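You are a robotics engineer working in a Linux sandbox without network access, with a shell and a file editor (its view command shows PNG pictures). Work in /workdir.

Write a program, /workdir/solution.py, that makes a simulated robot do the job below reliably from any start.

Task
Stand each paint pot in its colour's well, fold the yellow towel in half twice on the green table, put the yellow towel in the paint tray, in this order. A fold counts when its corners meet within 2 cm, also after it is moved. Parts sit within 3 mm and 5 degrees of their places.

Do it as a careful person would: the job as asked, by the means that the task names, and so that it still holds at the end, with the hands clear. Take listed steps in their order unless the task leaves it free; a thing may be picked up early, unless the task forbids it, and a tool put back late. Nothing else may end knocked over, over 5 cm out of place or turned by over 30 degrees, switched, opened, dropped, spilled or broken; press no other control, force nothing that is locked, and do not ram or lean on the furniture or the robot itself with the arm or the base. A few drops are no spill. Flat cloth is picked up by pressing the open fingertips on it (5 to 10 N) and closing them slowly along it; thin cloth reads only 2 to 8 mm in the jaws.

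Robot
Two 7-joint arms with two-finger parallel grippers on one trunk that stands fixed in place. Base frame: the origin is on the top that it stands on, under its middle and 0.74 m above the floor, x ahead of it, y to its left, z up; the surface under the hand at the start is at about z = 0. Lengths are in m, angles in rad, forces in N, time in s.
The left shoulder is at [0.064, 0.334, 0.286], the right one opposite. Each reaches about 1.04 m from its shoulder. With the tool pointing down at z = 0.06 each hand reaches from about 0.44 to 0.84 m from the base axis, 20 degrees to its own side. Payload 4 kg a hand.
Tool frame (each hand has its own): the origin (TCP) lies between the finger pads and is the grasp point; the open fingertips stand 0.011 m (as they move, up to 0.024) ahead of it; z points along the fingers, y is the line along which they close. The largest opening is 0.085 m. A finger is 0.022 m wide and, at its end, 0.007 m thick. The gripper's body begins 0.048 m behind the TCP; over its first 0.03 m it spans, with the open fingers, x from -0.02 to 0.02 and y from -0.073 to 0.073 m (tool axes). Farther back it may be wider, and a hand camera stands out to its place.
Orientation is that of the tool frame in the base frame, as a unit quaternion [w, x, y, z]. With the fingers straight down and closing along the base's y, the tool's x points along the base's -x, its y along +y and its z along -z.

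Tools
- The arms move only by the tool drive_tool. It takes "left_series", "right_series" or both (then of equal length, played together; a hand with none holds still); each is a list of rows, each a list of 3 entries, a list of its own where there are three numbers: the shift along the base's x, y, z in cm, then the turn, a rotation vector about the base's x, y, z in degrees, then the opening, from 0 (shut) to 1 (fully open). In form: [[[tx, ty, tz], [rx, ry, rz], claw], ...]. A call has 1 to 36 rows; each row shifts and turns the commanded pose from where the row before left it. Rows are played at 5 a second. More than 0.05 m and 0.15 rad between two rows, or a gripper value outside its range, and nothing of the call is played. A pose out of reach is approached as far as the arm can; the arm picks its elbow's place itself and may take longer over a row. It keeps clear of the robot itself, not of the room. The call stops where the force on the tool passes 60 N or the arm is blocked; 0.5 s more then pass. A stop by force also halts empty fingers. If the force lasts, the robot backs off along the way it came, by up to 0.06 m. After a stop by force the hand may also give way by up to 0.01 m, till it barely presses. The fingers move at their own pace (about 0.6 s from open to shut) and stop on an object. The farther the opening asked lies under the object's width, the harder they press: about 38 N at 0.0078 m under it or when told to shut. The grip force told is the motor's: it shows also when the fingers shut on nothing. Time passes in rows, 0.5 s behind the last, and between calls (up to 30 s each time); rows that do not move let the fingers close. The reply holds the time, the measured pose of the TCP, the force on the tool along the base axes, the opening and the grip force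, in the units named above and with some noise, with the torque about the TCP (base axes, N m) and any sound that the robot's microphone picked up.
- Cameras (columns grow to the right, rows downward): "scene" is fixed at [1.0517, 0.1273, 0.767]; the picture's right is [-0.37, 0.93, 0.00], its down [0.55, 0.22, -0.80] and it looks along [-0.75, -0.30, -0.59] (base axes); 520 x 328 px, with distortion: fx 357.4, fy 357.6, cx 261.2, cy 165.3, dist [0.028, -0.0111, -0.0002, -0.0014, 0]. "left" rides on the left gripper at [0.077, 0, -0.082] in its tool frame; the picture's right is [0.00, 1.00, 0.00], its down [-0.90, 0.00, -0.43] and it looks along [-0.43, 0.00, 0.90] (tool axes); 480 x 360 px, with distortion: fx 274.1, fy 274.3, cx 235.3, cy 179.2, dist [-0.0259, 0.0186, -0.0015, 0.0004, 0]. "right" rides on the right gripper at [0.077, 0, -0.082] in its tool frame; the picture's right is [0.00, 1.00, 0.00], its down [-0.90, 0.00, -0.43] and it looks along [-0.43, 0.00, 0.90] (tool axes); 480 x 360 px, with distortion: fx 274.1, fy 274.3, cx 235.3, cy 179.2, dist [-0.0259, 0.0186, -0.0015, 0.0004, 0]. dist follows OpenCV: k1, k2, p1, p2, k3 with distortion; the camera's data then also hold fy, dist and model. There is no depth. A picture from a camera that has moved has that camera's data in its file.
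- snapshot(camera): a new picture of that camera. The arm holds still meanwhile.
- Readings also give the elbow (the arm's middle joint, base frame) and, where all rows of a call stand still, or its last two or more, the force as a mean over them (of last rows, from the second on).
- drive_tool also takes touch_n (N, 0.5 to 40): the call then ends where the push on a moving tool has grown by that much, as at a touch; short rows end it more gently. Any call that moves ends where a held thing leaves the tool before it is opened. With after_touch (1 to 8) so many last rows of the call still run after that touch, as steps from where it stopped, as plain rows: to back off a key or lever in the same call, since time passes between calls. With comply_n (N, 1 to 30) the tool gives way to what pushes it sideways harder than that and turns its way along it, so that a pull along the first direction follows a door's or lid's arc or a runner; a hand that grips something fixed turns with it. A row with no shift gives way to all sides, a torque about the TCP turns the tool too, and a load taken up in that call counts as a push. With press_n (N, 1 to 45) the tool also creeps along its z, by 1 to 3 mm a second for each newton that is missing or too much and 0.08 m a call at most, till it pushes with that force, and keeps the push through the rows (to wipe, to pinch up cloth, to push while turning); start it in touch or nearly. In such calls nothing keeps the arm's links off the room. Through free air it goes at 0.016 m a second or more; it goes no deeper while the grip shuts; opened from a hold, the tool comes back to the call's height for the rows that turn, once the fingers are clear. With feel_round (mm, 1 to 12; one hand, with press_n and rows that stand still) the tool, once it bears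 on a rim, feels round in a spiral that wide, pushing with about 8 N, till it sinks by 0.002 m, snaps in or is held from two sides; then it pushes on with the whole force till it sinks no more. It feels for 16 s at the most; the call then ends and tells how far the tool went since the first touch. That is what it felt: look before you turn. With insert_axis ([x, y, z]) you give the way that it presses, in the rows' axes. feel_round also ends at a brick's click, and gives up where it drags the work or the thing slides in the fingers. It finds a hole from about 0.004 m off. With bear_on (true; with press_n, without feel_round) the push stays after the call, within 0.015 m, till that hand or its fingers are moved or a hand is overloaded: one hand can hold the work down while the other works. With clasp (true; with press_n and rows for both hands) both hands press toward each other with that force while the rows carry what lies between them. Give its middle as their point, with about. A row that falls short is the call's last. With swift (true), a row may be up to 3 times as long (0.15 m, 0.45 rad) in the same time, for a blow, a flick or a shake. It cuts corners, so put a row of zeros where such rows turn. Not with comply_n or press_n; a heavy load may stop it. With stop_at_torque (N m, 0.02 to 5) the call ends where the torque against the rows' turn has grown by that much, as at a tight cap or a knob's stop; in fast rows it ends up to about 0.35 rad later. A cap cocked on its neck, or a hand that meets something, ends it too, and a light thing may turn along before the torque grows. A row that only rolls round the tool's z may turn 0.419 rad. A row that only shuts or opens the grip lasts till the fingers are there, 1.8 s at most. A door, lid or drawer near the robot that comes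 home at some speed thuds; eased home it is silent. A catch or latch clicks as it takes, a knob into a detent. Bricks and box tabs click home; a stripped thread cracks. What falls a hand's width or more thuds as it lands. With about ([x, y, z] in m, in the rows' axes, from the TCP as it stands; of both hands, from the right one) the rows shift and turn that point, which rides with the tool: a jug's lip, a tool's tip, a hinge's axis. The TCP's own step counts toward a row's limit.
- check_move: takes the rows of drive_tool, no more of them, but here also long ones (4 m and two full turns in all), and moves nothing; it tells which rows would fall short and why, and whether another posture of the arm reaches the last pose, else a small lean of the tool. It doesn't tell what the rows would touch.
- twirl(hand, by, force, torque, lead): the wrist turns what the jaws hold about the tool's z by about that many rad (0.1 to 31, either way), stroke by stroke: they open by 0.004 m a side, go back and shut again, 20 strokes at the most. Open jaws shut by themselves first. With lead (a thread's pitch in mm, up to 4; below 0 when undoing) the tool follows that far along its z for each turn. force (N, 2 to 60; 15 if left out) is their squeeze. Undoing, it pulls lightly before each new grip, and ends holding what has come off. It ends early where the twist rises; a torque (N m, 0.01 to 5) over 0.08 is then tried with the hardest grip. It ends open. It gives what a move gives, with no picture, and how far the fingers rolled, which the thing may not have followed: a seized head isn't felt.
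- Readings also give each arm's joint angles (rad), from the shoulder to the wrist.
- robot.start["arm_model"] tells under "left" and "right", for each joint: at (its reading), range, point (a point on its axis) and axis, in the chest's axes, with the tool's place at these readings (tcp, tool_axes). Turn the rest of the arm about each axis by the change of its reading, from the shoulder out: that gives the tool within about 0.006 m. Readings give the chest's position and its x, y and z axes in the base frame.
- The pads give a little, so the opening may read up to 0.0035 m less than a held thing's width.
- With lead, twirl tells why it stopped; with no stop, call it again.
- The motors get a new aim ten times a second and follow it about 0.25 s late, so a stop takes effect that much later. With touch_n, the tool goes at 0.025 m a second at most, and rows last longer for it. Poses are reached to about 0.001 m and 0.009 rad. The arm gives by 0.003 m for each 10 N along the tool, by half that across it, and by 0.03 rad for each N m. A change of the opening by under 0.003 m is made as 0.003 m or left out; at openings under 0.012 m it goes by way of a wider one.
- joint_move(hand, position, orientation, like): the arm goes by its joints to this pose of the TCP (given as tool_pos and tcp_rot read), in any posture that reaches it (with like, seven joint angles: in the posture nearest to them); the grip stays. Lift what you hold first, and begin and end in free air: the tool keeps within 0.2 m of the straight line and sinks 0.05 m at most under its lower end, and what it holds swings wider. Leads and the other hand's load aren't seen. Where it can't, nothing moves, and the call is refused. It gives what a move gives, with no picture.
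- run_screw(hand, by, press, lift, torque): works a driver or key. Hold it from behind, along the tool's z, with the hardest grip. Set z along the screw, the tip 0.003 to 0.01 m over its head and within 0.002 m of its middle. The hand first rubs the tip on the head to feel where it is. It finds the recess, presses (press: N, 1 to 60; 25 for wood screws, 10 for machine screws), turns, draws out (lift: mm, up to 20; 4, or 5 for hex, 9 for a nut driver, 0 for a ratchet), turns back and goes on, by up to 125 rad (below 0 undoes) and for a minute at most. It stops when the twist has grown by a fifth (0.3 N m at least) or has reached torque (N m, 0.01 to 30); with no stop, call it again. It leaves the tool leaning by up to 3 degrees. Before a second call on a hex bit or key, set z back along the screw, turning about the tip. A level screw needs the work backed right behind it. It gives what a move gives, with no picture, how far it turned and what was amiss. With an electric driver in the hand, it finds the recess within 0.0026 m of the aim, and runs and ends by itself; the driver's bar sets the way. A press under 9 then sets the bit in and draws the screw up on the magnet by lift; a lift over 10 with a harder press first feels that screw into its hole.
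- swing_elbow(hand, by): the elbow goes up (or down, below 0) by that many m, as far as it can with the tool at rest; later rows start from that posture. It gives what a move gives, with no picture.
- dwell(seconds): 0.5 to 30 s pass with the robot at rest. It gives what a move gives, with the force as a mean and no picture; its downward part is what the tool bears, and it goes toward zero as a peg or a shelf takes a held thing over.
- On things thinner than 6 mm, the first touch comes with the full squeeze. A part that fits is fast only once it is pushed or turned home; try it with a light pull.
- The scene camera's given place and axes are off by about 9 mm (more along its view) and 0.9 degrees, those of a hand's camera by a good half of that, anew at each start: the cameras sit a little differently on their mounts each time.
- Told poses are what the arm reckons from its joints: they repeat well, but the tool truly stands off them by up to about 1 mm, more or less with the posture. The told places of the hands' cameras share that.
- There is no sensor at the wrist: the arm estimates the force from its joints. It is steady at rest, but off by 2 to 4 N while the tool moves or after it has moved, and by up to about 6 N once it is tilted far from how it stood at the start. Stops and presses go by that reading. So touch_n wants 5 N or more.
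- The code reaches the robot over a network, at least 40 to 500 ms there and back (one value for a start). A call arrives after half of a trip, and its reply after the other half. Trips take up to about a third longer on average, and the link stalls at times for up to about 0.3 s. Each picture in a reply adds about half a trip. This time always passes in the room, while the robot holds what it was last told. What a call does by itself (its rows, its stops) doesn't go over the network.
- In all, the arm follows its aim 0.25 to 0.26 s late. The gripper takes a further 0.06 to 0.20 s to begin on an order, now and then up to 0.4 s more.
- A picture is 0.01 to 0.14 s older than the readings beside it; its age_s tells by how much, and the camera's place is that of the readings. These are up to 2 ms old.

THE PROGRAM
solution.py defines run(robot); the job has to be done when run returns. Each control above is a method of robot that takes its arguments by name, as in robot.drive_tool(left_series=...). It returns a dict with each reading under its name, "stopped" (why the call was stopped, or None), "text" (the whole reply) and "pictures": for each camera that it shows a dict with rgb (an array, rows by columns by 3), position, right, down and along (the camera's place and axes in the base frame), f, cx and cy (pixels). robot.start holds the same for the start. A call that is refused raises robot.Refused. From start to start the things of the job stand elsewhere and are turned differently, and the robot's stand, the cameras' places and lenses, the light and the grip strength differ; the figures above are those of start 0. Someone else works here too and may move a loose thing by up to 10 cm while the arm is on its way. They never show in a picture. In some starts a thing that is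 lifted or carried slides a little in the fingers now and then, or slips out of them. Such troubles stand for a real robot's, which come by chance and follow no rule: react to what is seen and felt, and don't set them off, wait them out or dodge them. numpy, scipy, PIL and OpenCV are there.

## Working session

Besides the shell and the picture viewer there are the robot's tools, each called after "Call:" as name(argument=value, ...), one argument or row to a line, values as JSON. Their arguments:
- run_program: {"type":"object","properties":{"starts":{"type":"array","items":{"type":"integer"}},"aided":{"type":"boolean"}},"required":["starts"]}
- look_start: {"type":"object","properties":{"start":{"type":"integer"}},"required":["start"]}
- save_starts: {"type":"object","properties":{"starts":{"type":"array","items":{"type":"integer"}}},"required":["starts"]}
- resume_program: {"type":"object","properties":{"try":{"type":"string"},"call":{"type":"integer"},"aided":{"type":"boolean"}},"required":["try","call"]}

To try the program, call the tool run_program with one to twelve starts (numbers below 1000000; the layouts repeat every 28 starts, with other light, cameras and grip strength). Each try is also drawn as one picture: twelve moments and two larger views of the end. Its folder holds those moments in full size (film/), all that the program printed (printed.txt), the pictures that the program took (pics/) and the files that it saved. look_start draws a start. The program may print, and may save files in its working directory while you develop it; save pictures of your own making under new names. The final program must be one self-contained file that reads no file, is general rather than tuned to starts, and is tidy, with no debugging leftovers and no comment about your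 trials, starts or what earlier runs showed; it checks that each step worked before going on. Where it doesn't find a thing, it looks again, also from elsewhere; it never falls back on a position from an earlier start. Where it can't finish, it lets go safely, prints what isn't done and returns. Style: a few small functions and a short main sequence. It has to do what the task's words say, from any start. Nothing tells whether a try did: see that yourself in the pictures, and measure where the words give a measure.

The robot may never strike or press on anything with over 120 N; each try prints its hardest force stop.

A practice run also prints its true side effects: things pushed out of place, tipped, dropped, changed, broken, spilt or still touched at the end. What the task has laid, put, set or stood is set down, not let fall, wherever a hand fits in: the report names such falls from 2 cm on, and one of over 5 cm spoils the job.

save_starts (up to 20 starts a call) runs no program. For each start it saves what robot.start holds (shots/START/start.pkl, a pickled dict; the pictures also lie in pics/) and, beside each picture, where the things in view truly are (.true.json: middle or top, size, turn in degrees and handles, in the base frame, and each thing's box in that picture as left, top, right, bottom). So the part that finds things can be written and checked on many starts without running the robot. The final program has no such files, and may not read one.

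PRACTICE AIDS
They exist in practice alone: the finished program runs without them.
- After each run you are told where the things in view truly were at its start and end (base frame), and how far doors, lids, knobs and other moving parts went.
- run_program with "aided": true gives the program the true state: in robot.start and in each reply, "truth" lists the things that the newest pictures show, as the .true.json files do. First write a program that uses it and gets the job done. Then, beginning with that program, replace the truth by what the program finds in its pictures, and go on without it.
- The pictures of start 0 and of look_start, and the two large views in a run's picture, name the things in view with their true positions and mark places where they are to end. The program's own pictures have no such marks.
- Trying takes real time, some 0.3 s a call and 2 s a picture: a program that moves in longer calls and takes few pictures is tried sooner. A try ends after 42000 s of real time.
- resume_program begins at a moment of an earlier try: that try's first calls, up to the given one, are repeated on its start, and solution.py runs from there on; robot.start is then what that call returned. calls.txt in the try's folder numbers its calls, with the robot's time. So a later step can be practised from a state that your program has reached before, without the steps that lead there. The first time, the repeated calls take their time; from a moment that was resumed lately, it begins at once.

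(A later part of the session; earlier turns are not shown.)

View /workdir/viz/a.png

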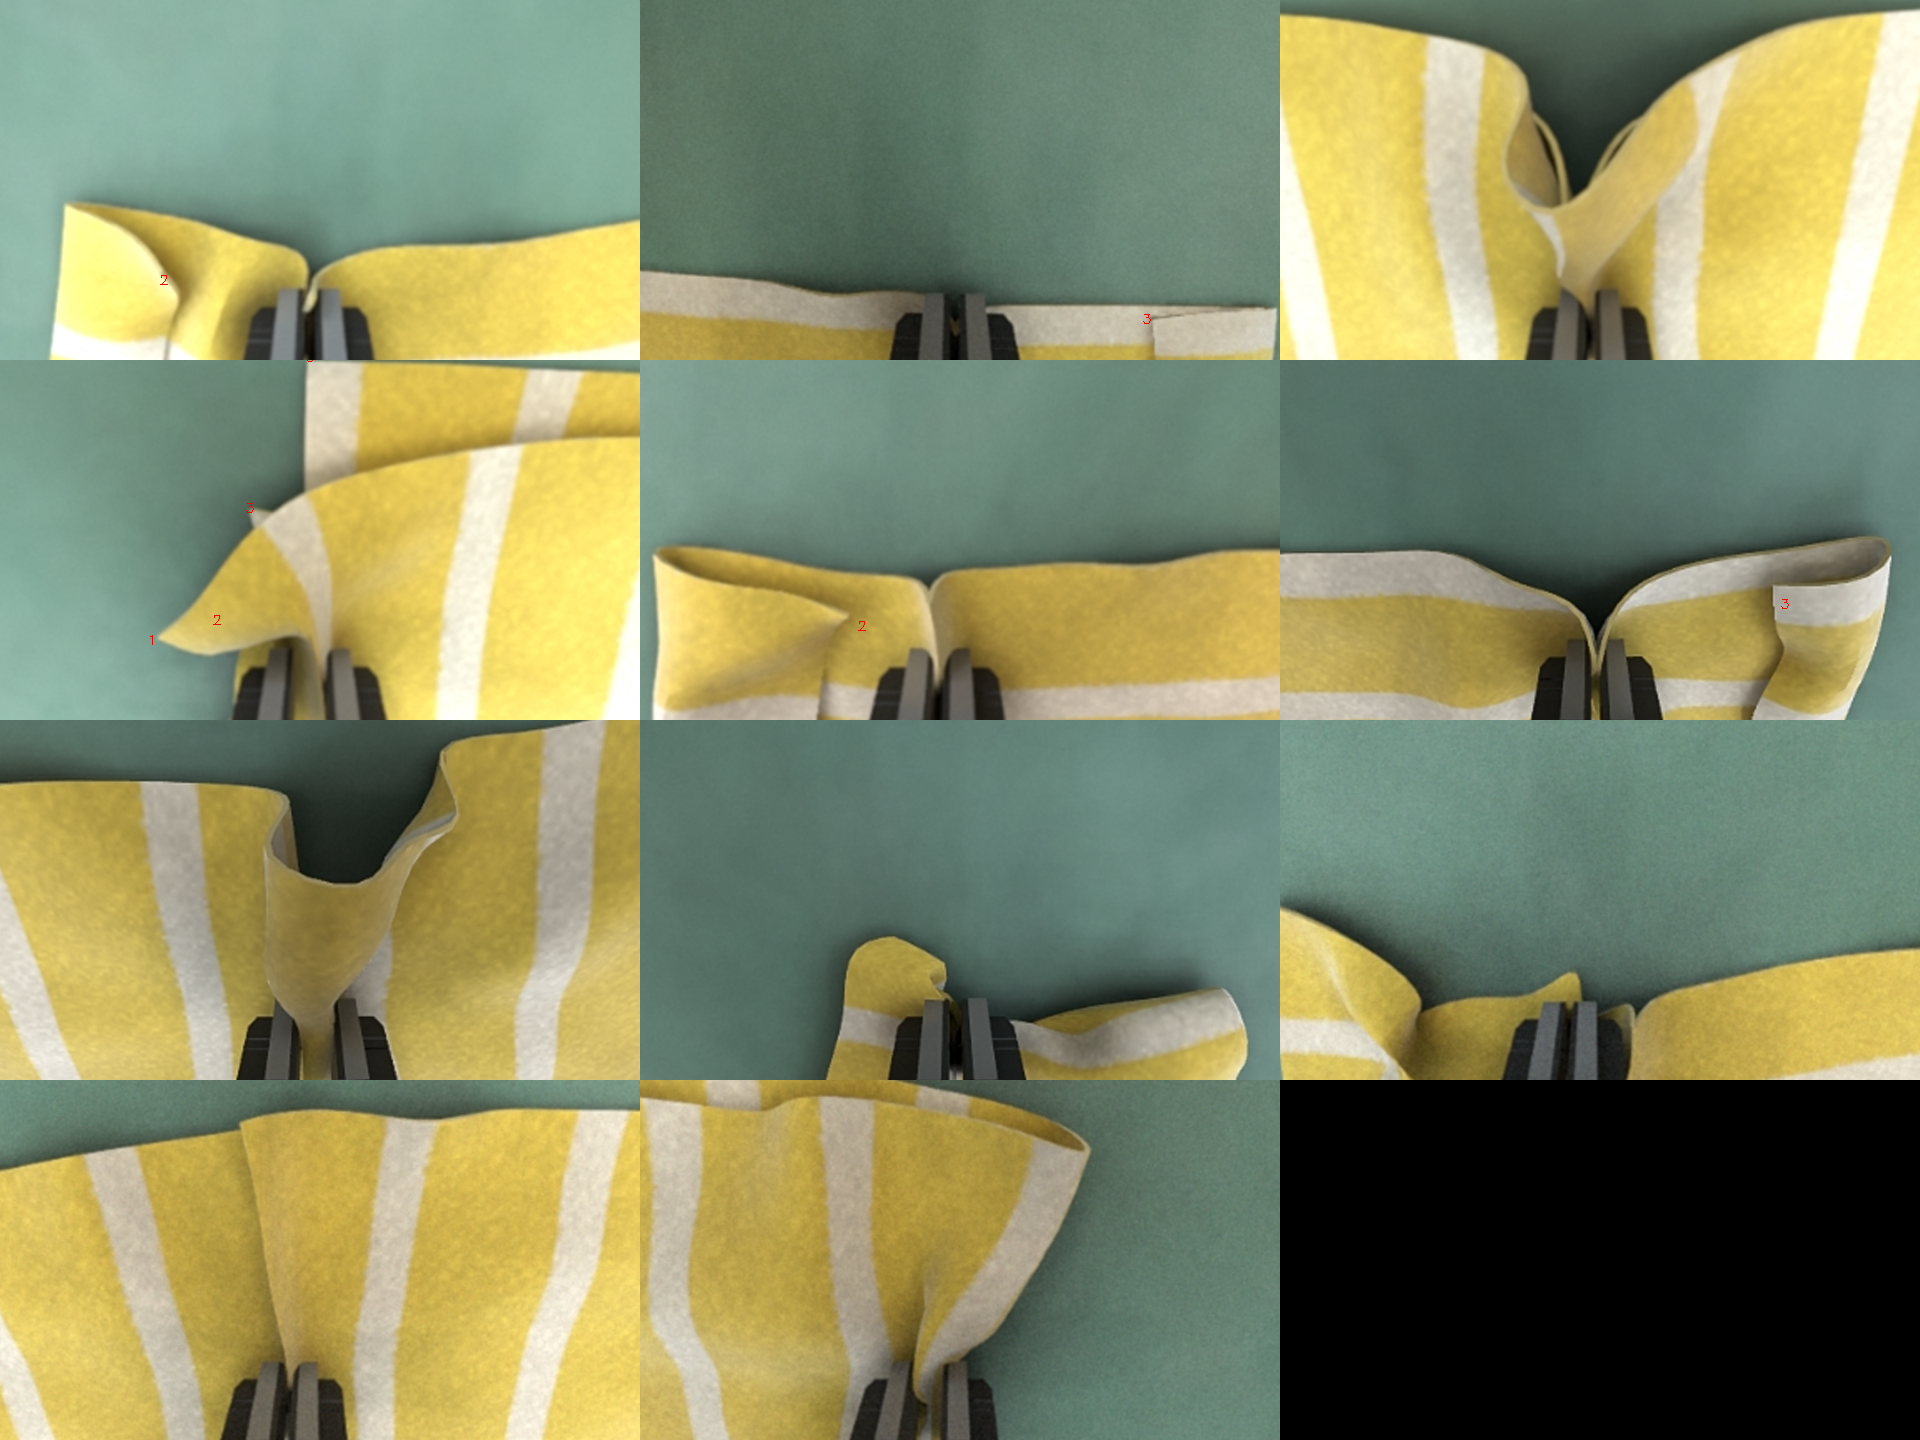

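```bash
cd /workdir; ls -la; ls dev; wc -l dev/*.py
```

```text
total 72
drwxr-xr-x  8 agent agent  4096 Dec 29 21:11 .
drwxr-xr-x 22 root  root   4096 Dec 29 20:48 ..
drwxr-xr-x  2 agent agent  4096 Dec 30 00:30 dev
drwxr-xr-x  2 agent agent  4096 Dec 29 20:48 pics
drwxr-xr-x 66 agent agent  4096 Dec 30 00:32 runs
drwxr-xr-x 30 agent agent  4096 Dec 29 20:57 shots
-rw-r--r--  1 agent agent 35971 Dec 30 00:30 solution.py
drwxr-xr-x  3 agent agent  4096 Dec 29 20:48 start0
drwxr-xr-x  2 agent agent  4096 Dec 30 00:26 viz
base0.py
base1.py
devlog.py
exp1.py
exp2.py
exp3.py
exp4.py
exp5.py
exp6.py
exp7.py
fake.py
fake6.py
fake7.py
p1_motion.py
p1_old.py
pinchlog.py
viz.py
    35 dev/base0.py
    85 dev/base1.py
    44 dev/devlog.py
    30 dev/exp1.py
    26 dev/exp2.py
    88 dev/exp3.py
   126 dev/exp4.py
   121 dev/exp5.py
   172 dev/exp6.py
   228 dev/exp7.py
    30 dev/fake.py
    24 dev/fake6.py
    32 dev/fake7.py
   349 dev/p1_motion.py
   310 dev/p1_old.py
    14 dev/pinchlog.py
    57 dev/viz.py
  1771 total
```

```bash
cd /workdir; cat dev/p1_motion.py
```

```text
"""Stand the paint pots in their wells, fold the towel twice and lay it in the tray."""
import cv2
import numpy as np
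from scipy import ndimage
from scipy.optimize import least_squares, linear_sum_assignment
from scipy.spatial.transform import Rotation

# A pose is [x, y, z, yaw, tilt, roll] in m and degrees. At yaw 0 the fingers close along the base's y and
# the camera is on the -x side; tilt leans the hand about the closing line (below 0: camera up), roll across it.

HANDS = ("left", "right")
SHOULDER = {"left": np.array([0.06, 0.33, 0.286]), "right": np.array([0.06, -0.33, 0.286])}
UPPER_ARM, FOREARM, HAND_LENGTH = 0.4208, 0.3143, 0.3095
FULL_GAP, TIP = 0.085, 0.024
TRAVEL_Z = 0.16


class GiveUp(Exception):
    """A step cannot be finished."""


# ---------------------------------------------------------------- small geometry

def wrap(degrees):
    return (degrees + 180.0) % 360.0 - 180.0


def unit(v):
    return v / np.maximum(np.linalg.norm(v, axis=-1, keepdims=True), 1e-9)


def heading(v):
    return np.degrees(np.arctan2(v[..., 1], v[..., 0]))


def direction(degrees):
    return np.stack([np.cos(np.radians(degrees)), np.sin(np.radians(degrees))], -1)


def left_of(v):
    return np.stack([-v[..., 1], v[..., 0]], -1)


def distance(a, b):
    return np.linalg.norm(np.asarray(a) - np.asarray(b), axis=-1)


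def pose_at(xy, z, yaw, tilt=0.0, roll=0.0):
    return np.array([xy[0], xy[1], z, yaw, tilt, roll], float)


def at_height(pose, z):
    return pose_at(pose, z, *pose[3:])


def tool_axes(poses):
    """Rotation matrices whose columns are the tool's x, y and z."""
    turns = Rotation.from_euler("ZYX", np.reshape(poses[..., 3:], (-1, 3)), degrees=True)
    return turns.as_matrix().reshape(poses.shape[:-1] + (3, 3)) * [-1, 1, -1]


def tool_angles(axes, near):
    """Yaw, tilt and roll of a tool frame, with the yaw in the same turn as near."""
    angles = Rotation.from_matrix(axes * [-1, 1, -1]).as_euler("ZYX", degrees=True)
    angles[..., 0] = near + wrap(angles[..., 0] - near)
    return angles


def finger_length(opening):
    """How far the fingertips stand ahead of the TCP; they swing back as they open."""
    return TIP - 0.053 * (1 - np.sqrt(1 - np.clip(0.746 * np.asarray(opening) - 0.088, 0, 1) ** 2))


def with_tips_at(poses, opening=0.0):
    """The poses that bring the fingertips, not the TCP, to the given places."""
    poses = np.array(poses, float)
    poses[..., :3] -= finger_length(opening) * tool_axes(poses)[..., 2]
    return poses


# ---------------------------------------------------------------- the arms' reach and room

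def balls_along(a, b, count, radius):
    """Balls [x, y, z, r] on the line from a to b."""
    a, b = np.asarray(a, float)[..., None, :], np.asarray(b, float)[..., None, :]
    centres = a + (b - a) * np.linspace(0, 1, count)[:, None]
    return np.concatenate([centres, np.full(centres.shape[:-1] + (1,), radius)], -1)


TRUNK = np.vstack([balls_along([-0.008, 0, 0.1], [-0.17, 0, 0.9], 22, 0.028),
                   balls_along([-0.09, 0, 0.082], [0.04, 0, 0.082], 6, 0.034), [[0, 0, 0.02, 0.052]]]
                  + [balls_along(s * [1, 1, 0], s - [0, 0, 0.1], 6, 0.05) for s in SHOULDER.values()]
                  + [balls_along(s - [0, 0, 0.05], s, 2, 0.062) for s in SHOULDER.values()])


def hand_balls(opening):
    """The hand in its tool frame: six balls for the fingers, then body, cameras and wrist."""
    half = opening * FULL_GAP / 2
    sides = [[0, half + 0.003, 0.013, 0.011], [0, half + 0.009, -0.01, 0.013], [0, half + 0.014, -0.036, 0.018],
             [0, 0.045, -0.07, 0.028], [0.06, 0.025, -0.17, 0.03]]
    middle = [[0.085, 0, -0.092, 0.028], [0, 0, -0.09, 0.04], [0, 0, -0.14, 0.047], [0, 0, -0.19, 0.047],
              [0, 0, -0.25, 0.05], [0, 0, -HAND_LENGTH, 0.06]]
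    return np.array([[x, s * y, z, r] for x, y, z, r in sides for s in (1, -1)] + middle)


def posture(hand, poses):
    """Elbow, wrist and the least angle (degrees) that a joint has to spare, with the elbow up."""
    axes = tool_axes(poses)
    wrist = poses[..., :3] - HAND_LENGTH * axes[..., 2]
    reach = wrist - SHOULDER[hand]
    span = np.linalg.norm(reach, axis=-1)
    outward = unit(reach * [1, 1, 0])
    lift = np.arcsin(reach[..., 2] / span) + np.arccos(
        np.clip((UPPER_ARM ** 2 + span ** 2 - FOREARM ** 2) / (2 * UPPER_ARM * span), -1, 1))
    elbow = SHOULDER[hand] + UPPER_ARM * (np.cos(lift)[..., None] * outward + np.sin(lift)[..., None] * [0, 0, 1])
    forearm = unit(wrist - elbow)
    hinge = unit(np.cross(forearm, axes[..., 2]))

    def angle(a, b):
        return np.degrees(np.arccos(np.clip(np.sum(a * b, -1), -1, 1)))

    elbow_bend, wrist_bend = angle(unit(elbow - SHOULDER[hand]), forearm), angle(forearm, axes[..., 2])
    spare = [143 - elbow_bend, elbow_bend - 20, 114 - wrist_bend, wrist_bend - 12,
             166 - angle(hinge, -axes[..., 1]), 120 - angle(hinge, np.cross([0, 0, 1], outward)),
             165 - np.abs(heading(outward))]
    return elbow, wrist, np.min(spare, 0)


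def arm_balls(hand, poses, opening, elbow=None):
    """Balls that cover the hand (first 16), the forearm (5) and the upper arm (5)."""
    planned_elbow, wrist, _ = posture(hand, poses)
    elbow = planned_elbow if elbow is None else elbow
    local = hand_balls(opening)
    centres = poses[..., None, :3] + np.einsum("...ij,kj->...ki", tool_axes(poses), local[:, :3])
    radii = np.broadcast_to(local[:, 3:], centres.shape[:-1] + (1,))
    return np.concatenate([np.concatenate([centres, radii], -1),
                           balls_along(wrist + 0.2 * (elbow - wrist), elbow, 5, 0.055),
                           balls_along(elbow + 0.15 * (SHOULDER[hand] - elbow),
                                       elbow + 0.85 * (SHOULDER[hand] - elbow), 5, 0.055)], -2)


def ball_gap(a, b):
    """The least gap between two sets of balls."""
    gaps = distance(a[..., :, None, :3], b[..., None, :, :3]) - a[..., :, None, 3] - b[..., None, :, 3]
    return gaps.min((-1, -2), initial=1.0)


class Rectangle:
    """A level rectangle: its middle, the heading of its own x and its half sizes."""

    def __init__(self, middle, yaw, half):
        self.middle, self.yaw, self.half = np.array(middle, float), float(yaw), np.array(half, float)
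        self.axes = np.array([direction(self.yaw), direction(self.yaw + 90.0)])

    def local(self, xy):
        return (np.asarray(xy)[..., :2] - self.middle) @ self.axes.T

    def world(self, local):
        return self.middle + np.asarray(local) @ self.axes

    def corners(self):
        return self.world(self.half * [[-1, -1], [1, -1], [1, 1], [-1, 1]])

    def depth(self, xy):
        """How far inside the points lie; below 0 outside."""
        return (self.half - np.abs(self.local(xy))).min(-1)


class Arms:
    """Moves the hands, and keeps them off the trunk, each other, the wall and the things on the table."""

    def __init__(self, robot):
        self.robot = robot
        self.reading = dict(robot.start)
        self.opening = {hand: min(1.0, self.gap(hand) / FULL_GAP) for hand in HANDS}
        self.table = None
        self.things = {}
        self.random = np.random.default_rng(0)

    def gap(self, hand):
        return self.reading[hand + "_finger_gap"]

    def pose(self, hand):
        """Where the hand is; its yaw is counted so that it follows the last joint without a jump."""
        w, x, y, z = self.reading[hand + "_tcp_rot"]
        axes, position = Rotation.from_quat([x, y, z, w]).as_matrix(), np.array(self.reading[hand + "_tool_pos"])
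        last_joint = np.degrees(self.reading[hand + "_joint angles"][6]) * (1 if hand == "right" else -1)
        bearing = heading(position - HAND_LENGTH * axes[:, 2] - SHOULDER[hand])
        return np.r_[position, tool_angles(axes, bearing + 180 + last_joint)]

    def tips(self, hand):
        pose = self.pose(hand)
        return pose[:3] + finger_length(self.opening[hand]) * tool_axes(pose)[:, 2]

    @staticmethod
    def bearing(hand, poses):
        return heading(poses[..., :3] - HAND_LENGTH * tool_axes(poses)[..., 2] - SHOULDER[hand])

    def unwound(self, hand, pose):
        """The same pose with the yaw that the last joint can take."""
        middle = self.bearing(hand, pose) + 180
        return pose_at(pose, pose[2], middle + wrap(pose[3] - middle), *pose[4:])

    def room(self, hand, poses, opening=None, ignore=(), other=None):
        """For each pose the least clearance in m; a joint near its end counts 1 mm a degree.

        other gives the other hand's poses; by default it stays where it is, with False it is left out."""
        poses = np.atleast_2d(poses)
        balls = arm_balls(hand, poses, self.opening[hand] if opening is None else opening)
        gaps = [posture(hand, poses)[2] / 1000, ball_gap(balls[:, :21], TRUNK) - 0.005,
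                ball_gap(balls[:, :14], balls[:, 21:]), (balls[:, 6:, 2] - balls[:, 6:, 3]).min(1) - 0.012]
        partner = other_hand(hand)
        if other is None:
            elbow = np.array(self.reading[partner + "_elbow"])
            gaps.append(ball_gap(balls, arm_balls(partner, self.pose(partner), self.opening[partner], elbow)) - 0.02)
        elif other is not False:
            gaps.append(ball_gap(balls, arm_balls(partner, np.atleast_2d(other), self.opening[partner])) - 0.01)
        things = [b for name, b in self.things.items() if name not in ignore]
        if things:
            gaps.append(ball_gap(balls[:, :16], np.vstack(things)))
        if self.table is not None:
            sill = np.where(balls[..., 2] - balls[..., 3] < 0.14, 0.045, 0.005)
            local = self.table.local(balls)
            gaps.append((local[..., 0] + self.table.half[0] - balls[..., 3] - sill).min(1))
            gaps.append((self.table.half[1] + 0.25 - np.abs(local[..., 1])).min(1))
        return np.min(gaps, 0)

    def line(self, start, goal, count):
        return start + (goal - start) * np.linspace(0, 1, count + 1)[1:, None]

    def arc(self, hand, start, goal):
        """Poses from start to goal that swing about the arm's own foot."""
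        ends = np.array([start, goal])
        offset = ends[:, :2] - SHOULDER[hand][:2]
        ends[:, 0], ends[:, 1] = np.linalg.norm(offset, axis=1), heading(offset)
        change = np.abs(ends[1] - ends[0])
        length = np.linalg.norm([change[0], change[2], np.radians(change[1]) * ends[:, 0].max()])
        poses = self.line(ends[0], ends[1], int(max(length / 0.048, np.linalg.norm(change[3:]) / 7.5)) + 1)
        poses[:, :2] = SHOULDER[hand][:2] + poses[:, :1] * direction(poses[:, 1])
        return poses

    def route(self, hand, goal, lowest=TRAVEL_Z):
        """A clear way to goal: up, round about at a safe height, and down."""
        start, goal = self.pose(hand), self.unwound(hand, goal)
        first, last = at_height(start, max(start[2], lowest)), at_height(goal, max(goal[2], lowest))
        rise = self.line(start, first, int(np.ceil((first[2] - start[2]) / 0.048)))
        fall = self.line(last, goal, int(np.ceil((last[2] - goal[2]) / 0.048)))
        allowed = min(0.0, self.room(hand, np.array([start, first, last])).min() - 0.003)
        found = []
        for attempt in range(400):
            vias = [self.via(hand, first, last, lowest) for _ in range((attempt > 0) + (attempt > 60))]
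            stops = [first] + vias + [last]
            path = np.vstack([self.arc(hand, a, b) for a, b in zip(stops, stops[1:])])
            if self.room(hand, path).min() >= allowed:
                found.append(path)
                if attempt == 0 or len(found) == 6:
                    break
        return np.vstack([rise, min(found, key=len), fall]) if found else None

    def via(self, hand, start, goal, lowest):
        pose = start + (goal - start) * self.random.uniform(0.05, 0.95)
        swing = heading(pose[:2] - SHOULDER[hand][:2]) + self.random.normal(0, 20)
        xy = SHOULDER[hand][:2] + self.random.uniform(0.15, 0.55) * direction(swing)
        return self.unwound(hand, pose_at(xy, self.random.uniform(lowest, 0.4), pose[3] + self.random.normal(0, 30),
                                          *pose[4:] * self.random.uniform()))

    def play(self, paths, openings=None, **options):
        """Drives the hands through lists of poses, a row for each; returns why it stopped, if it did."""
        count = max(len(path) for path in paths.values())
        series, stopped = {}, None
        for hand, path in paths.items():
            path = np.vstack([self.pose(hand), path] + [path[-1:]] * (count - len(path)))
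            grips = np.broadcast_to((openings or {}).get(hand, self.opening[hand]), count)
            turns = Rotation.from_matrix(tool_axes(path))
            shifts, turns = 100 * np.diff(path[:, :3], axis=0), (turns[1:] * turns[:-1].inv()).as_rotvec(degrees=True)
            series[hand] = [[shift.round(3).tolist(), turn.round(3).tolist(), float(grip)]
                            for shift, turn, grip in zip(shifts, turns, grips)]
        for row in range(0, count, 36):
            reply = self.robot.drive_tool(**{h + "_series": s[row:row + 36] for h, s in series.items()}, **options)
            self.reading.update(reply)
            self.opening.update({hand: rows[row:row + 36][-1][2] for hand, rows in series.items()})
            stopped = reply["stopped"] or next((key for key in reply if "out of reach" in key), None)
            if stopped:
                break
        return stopped

    def straight(self, stops, step=0.045):
        """Rows along straight lines through each hand's stops, the hands keeping time with each other."""
        chains = {h: np.array([self.pose(h)] + [self.unwound(h, p) for p in poses]) for h, poses in stops.items()}
        changes = np.abs([np.diff(chain, axis=0) for chain in chains.values()])
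        counts = np.maximum(np.linalg.norm(changes[..., :3], axis=-1) / step,
                            changes[..., 3:].sum(-1) / 8.4).max(0).astype(int) + 1
        return {hand: np.vstack([self.line(a, b, n) for a, b, n in zip(chain, chain[1:], counts)])
                for hand, chain in chains.items()}

    def leaning(self, hand, tips, yaw):
        """The fingertips at a place, the hand leaning along its arm no more than the joints need."""
        leans = np.array(sorted(range(-48, 61, 3), key=abs))
        hinge = np.r_[-left_of(unit(tips[:2] - SHOULDER[hand][:2])), 0]
        axes = Rotation.from_rotvec(leans[:, None] * hinge, degrees=True).as_matrix() @ tool_axes(pose_at(tips, 0, yaw))
        poses = with_tips_at(np.c_[np.tile(tips, (len(leans), 1)), tool_angles(axes, yaw)])
        return poses[np.argmax(np.minimum(posture(hand, poses)[2], 8))]

    def pair_room(self, paths):
        return min(self.room(h, path, other=paths.get(other_hand(h))).min() for h, path in paths.items())

    def pair_route(self, goals):
        """A clear way for both hands, which hold the same cloth and so must not part much."""
        starts = {hand: self.pose(hand) for hand in HANDS}
        leash = max(distance(*[ends[hand][:3] for hand in HANDS]) for ends in (starts, goals)) + 0.01
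        allowed = min(0.0, self.pair_room({hand: pose[None] for hand, pose in starts.items()}) - 0.002)
        for attempt in range(300):
            stops, spread = {}, min(attempt / 40, 1.0)
            for hand, start in starts.items():
                goal = self.unwound(hand, goals[hand])
                via = start + (goal - start) * (0.5 + spread * self.random.uniform(-0.5, 0.5, 6))
                via += spread * self.random.normal(0, [0.03, 0.03, 0, 15, 10, 10])
                stops[hand] = [at_height(start, start[2] + 0.04), at_height(via, max(via[2], 0.12)), goal]
            paths = self.straight(stops)
            if distance(*[paths[hand][:, :3] for hand in HANDS]).max() <= leash and self.pair_room(paths) >= allowed:
                return paths
        return None

    def move(self, hand, *stops, step=0.045, opening=None, **options):
        return self.play(self.straight({hand: stops}, step), None if opening is None else {hand: opening}, **options)

    def grip(self, openings):
        return self.play(self.straight({hand: [self.pose(hand)] for hand in openings}), openings)

    def travel(self, hand, goal, opening=None, lowest=TRAVEL_Z):
        path = self.route(hand, goal, lowest)
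        if path is None:
            return "no clear way"
        return self.play({hand: path}, None if opening is None else {hand: opening})

    def rest_pose(self, hand):
        """Out of the other arm's way, to its own side."""
        side = 1 if hand == "left" else -1
        poses = np.array([pose_at(SHOULDER[hand][:2] + reach * direction(side * swing), 0.28, side * swing + 180)
                          for swing in (65, 50, 35, 20, 5) for reach in (0.33, 0.27)])
        return poses[np.argmax(self.room(hand, poses, other=False) > 0.004)]

    def rest(self, hand):
        if distance(self.pose(hand)[:3], self.rest_pose(hand)[:3]) > 0.05:
            self.travel(hand, self.rest_pose(hand))


def other_hand(hand):
    return HANDS[1 - HANDS.index(hand)]
```

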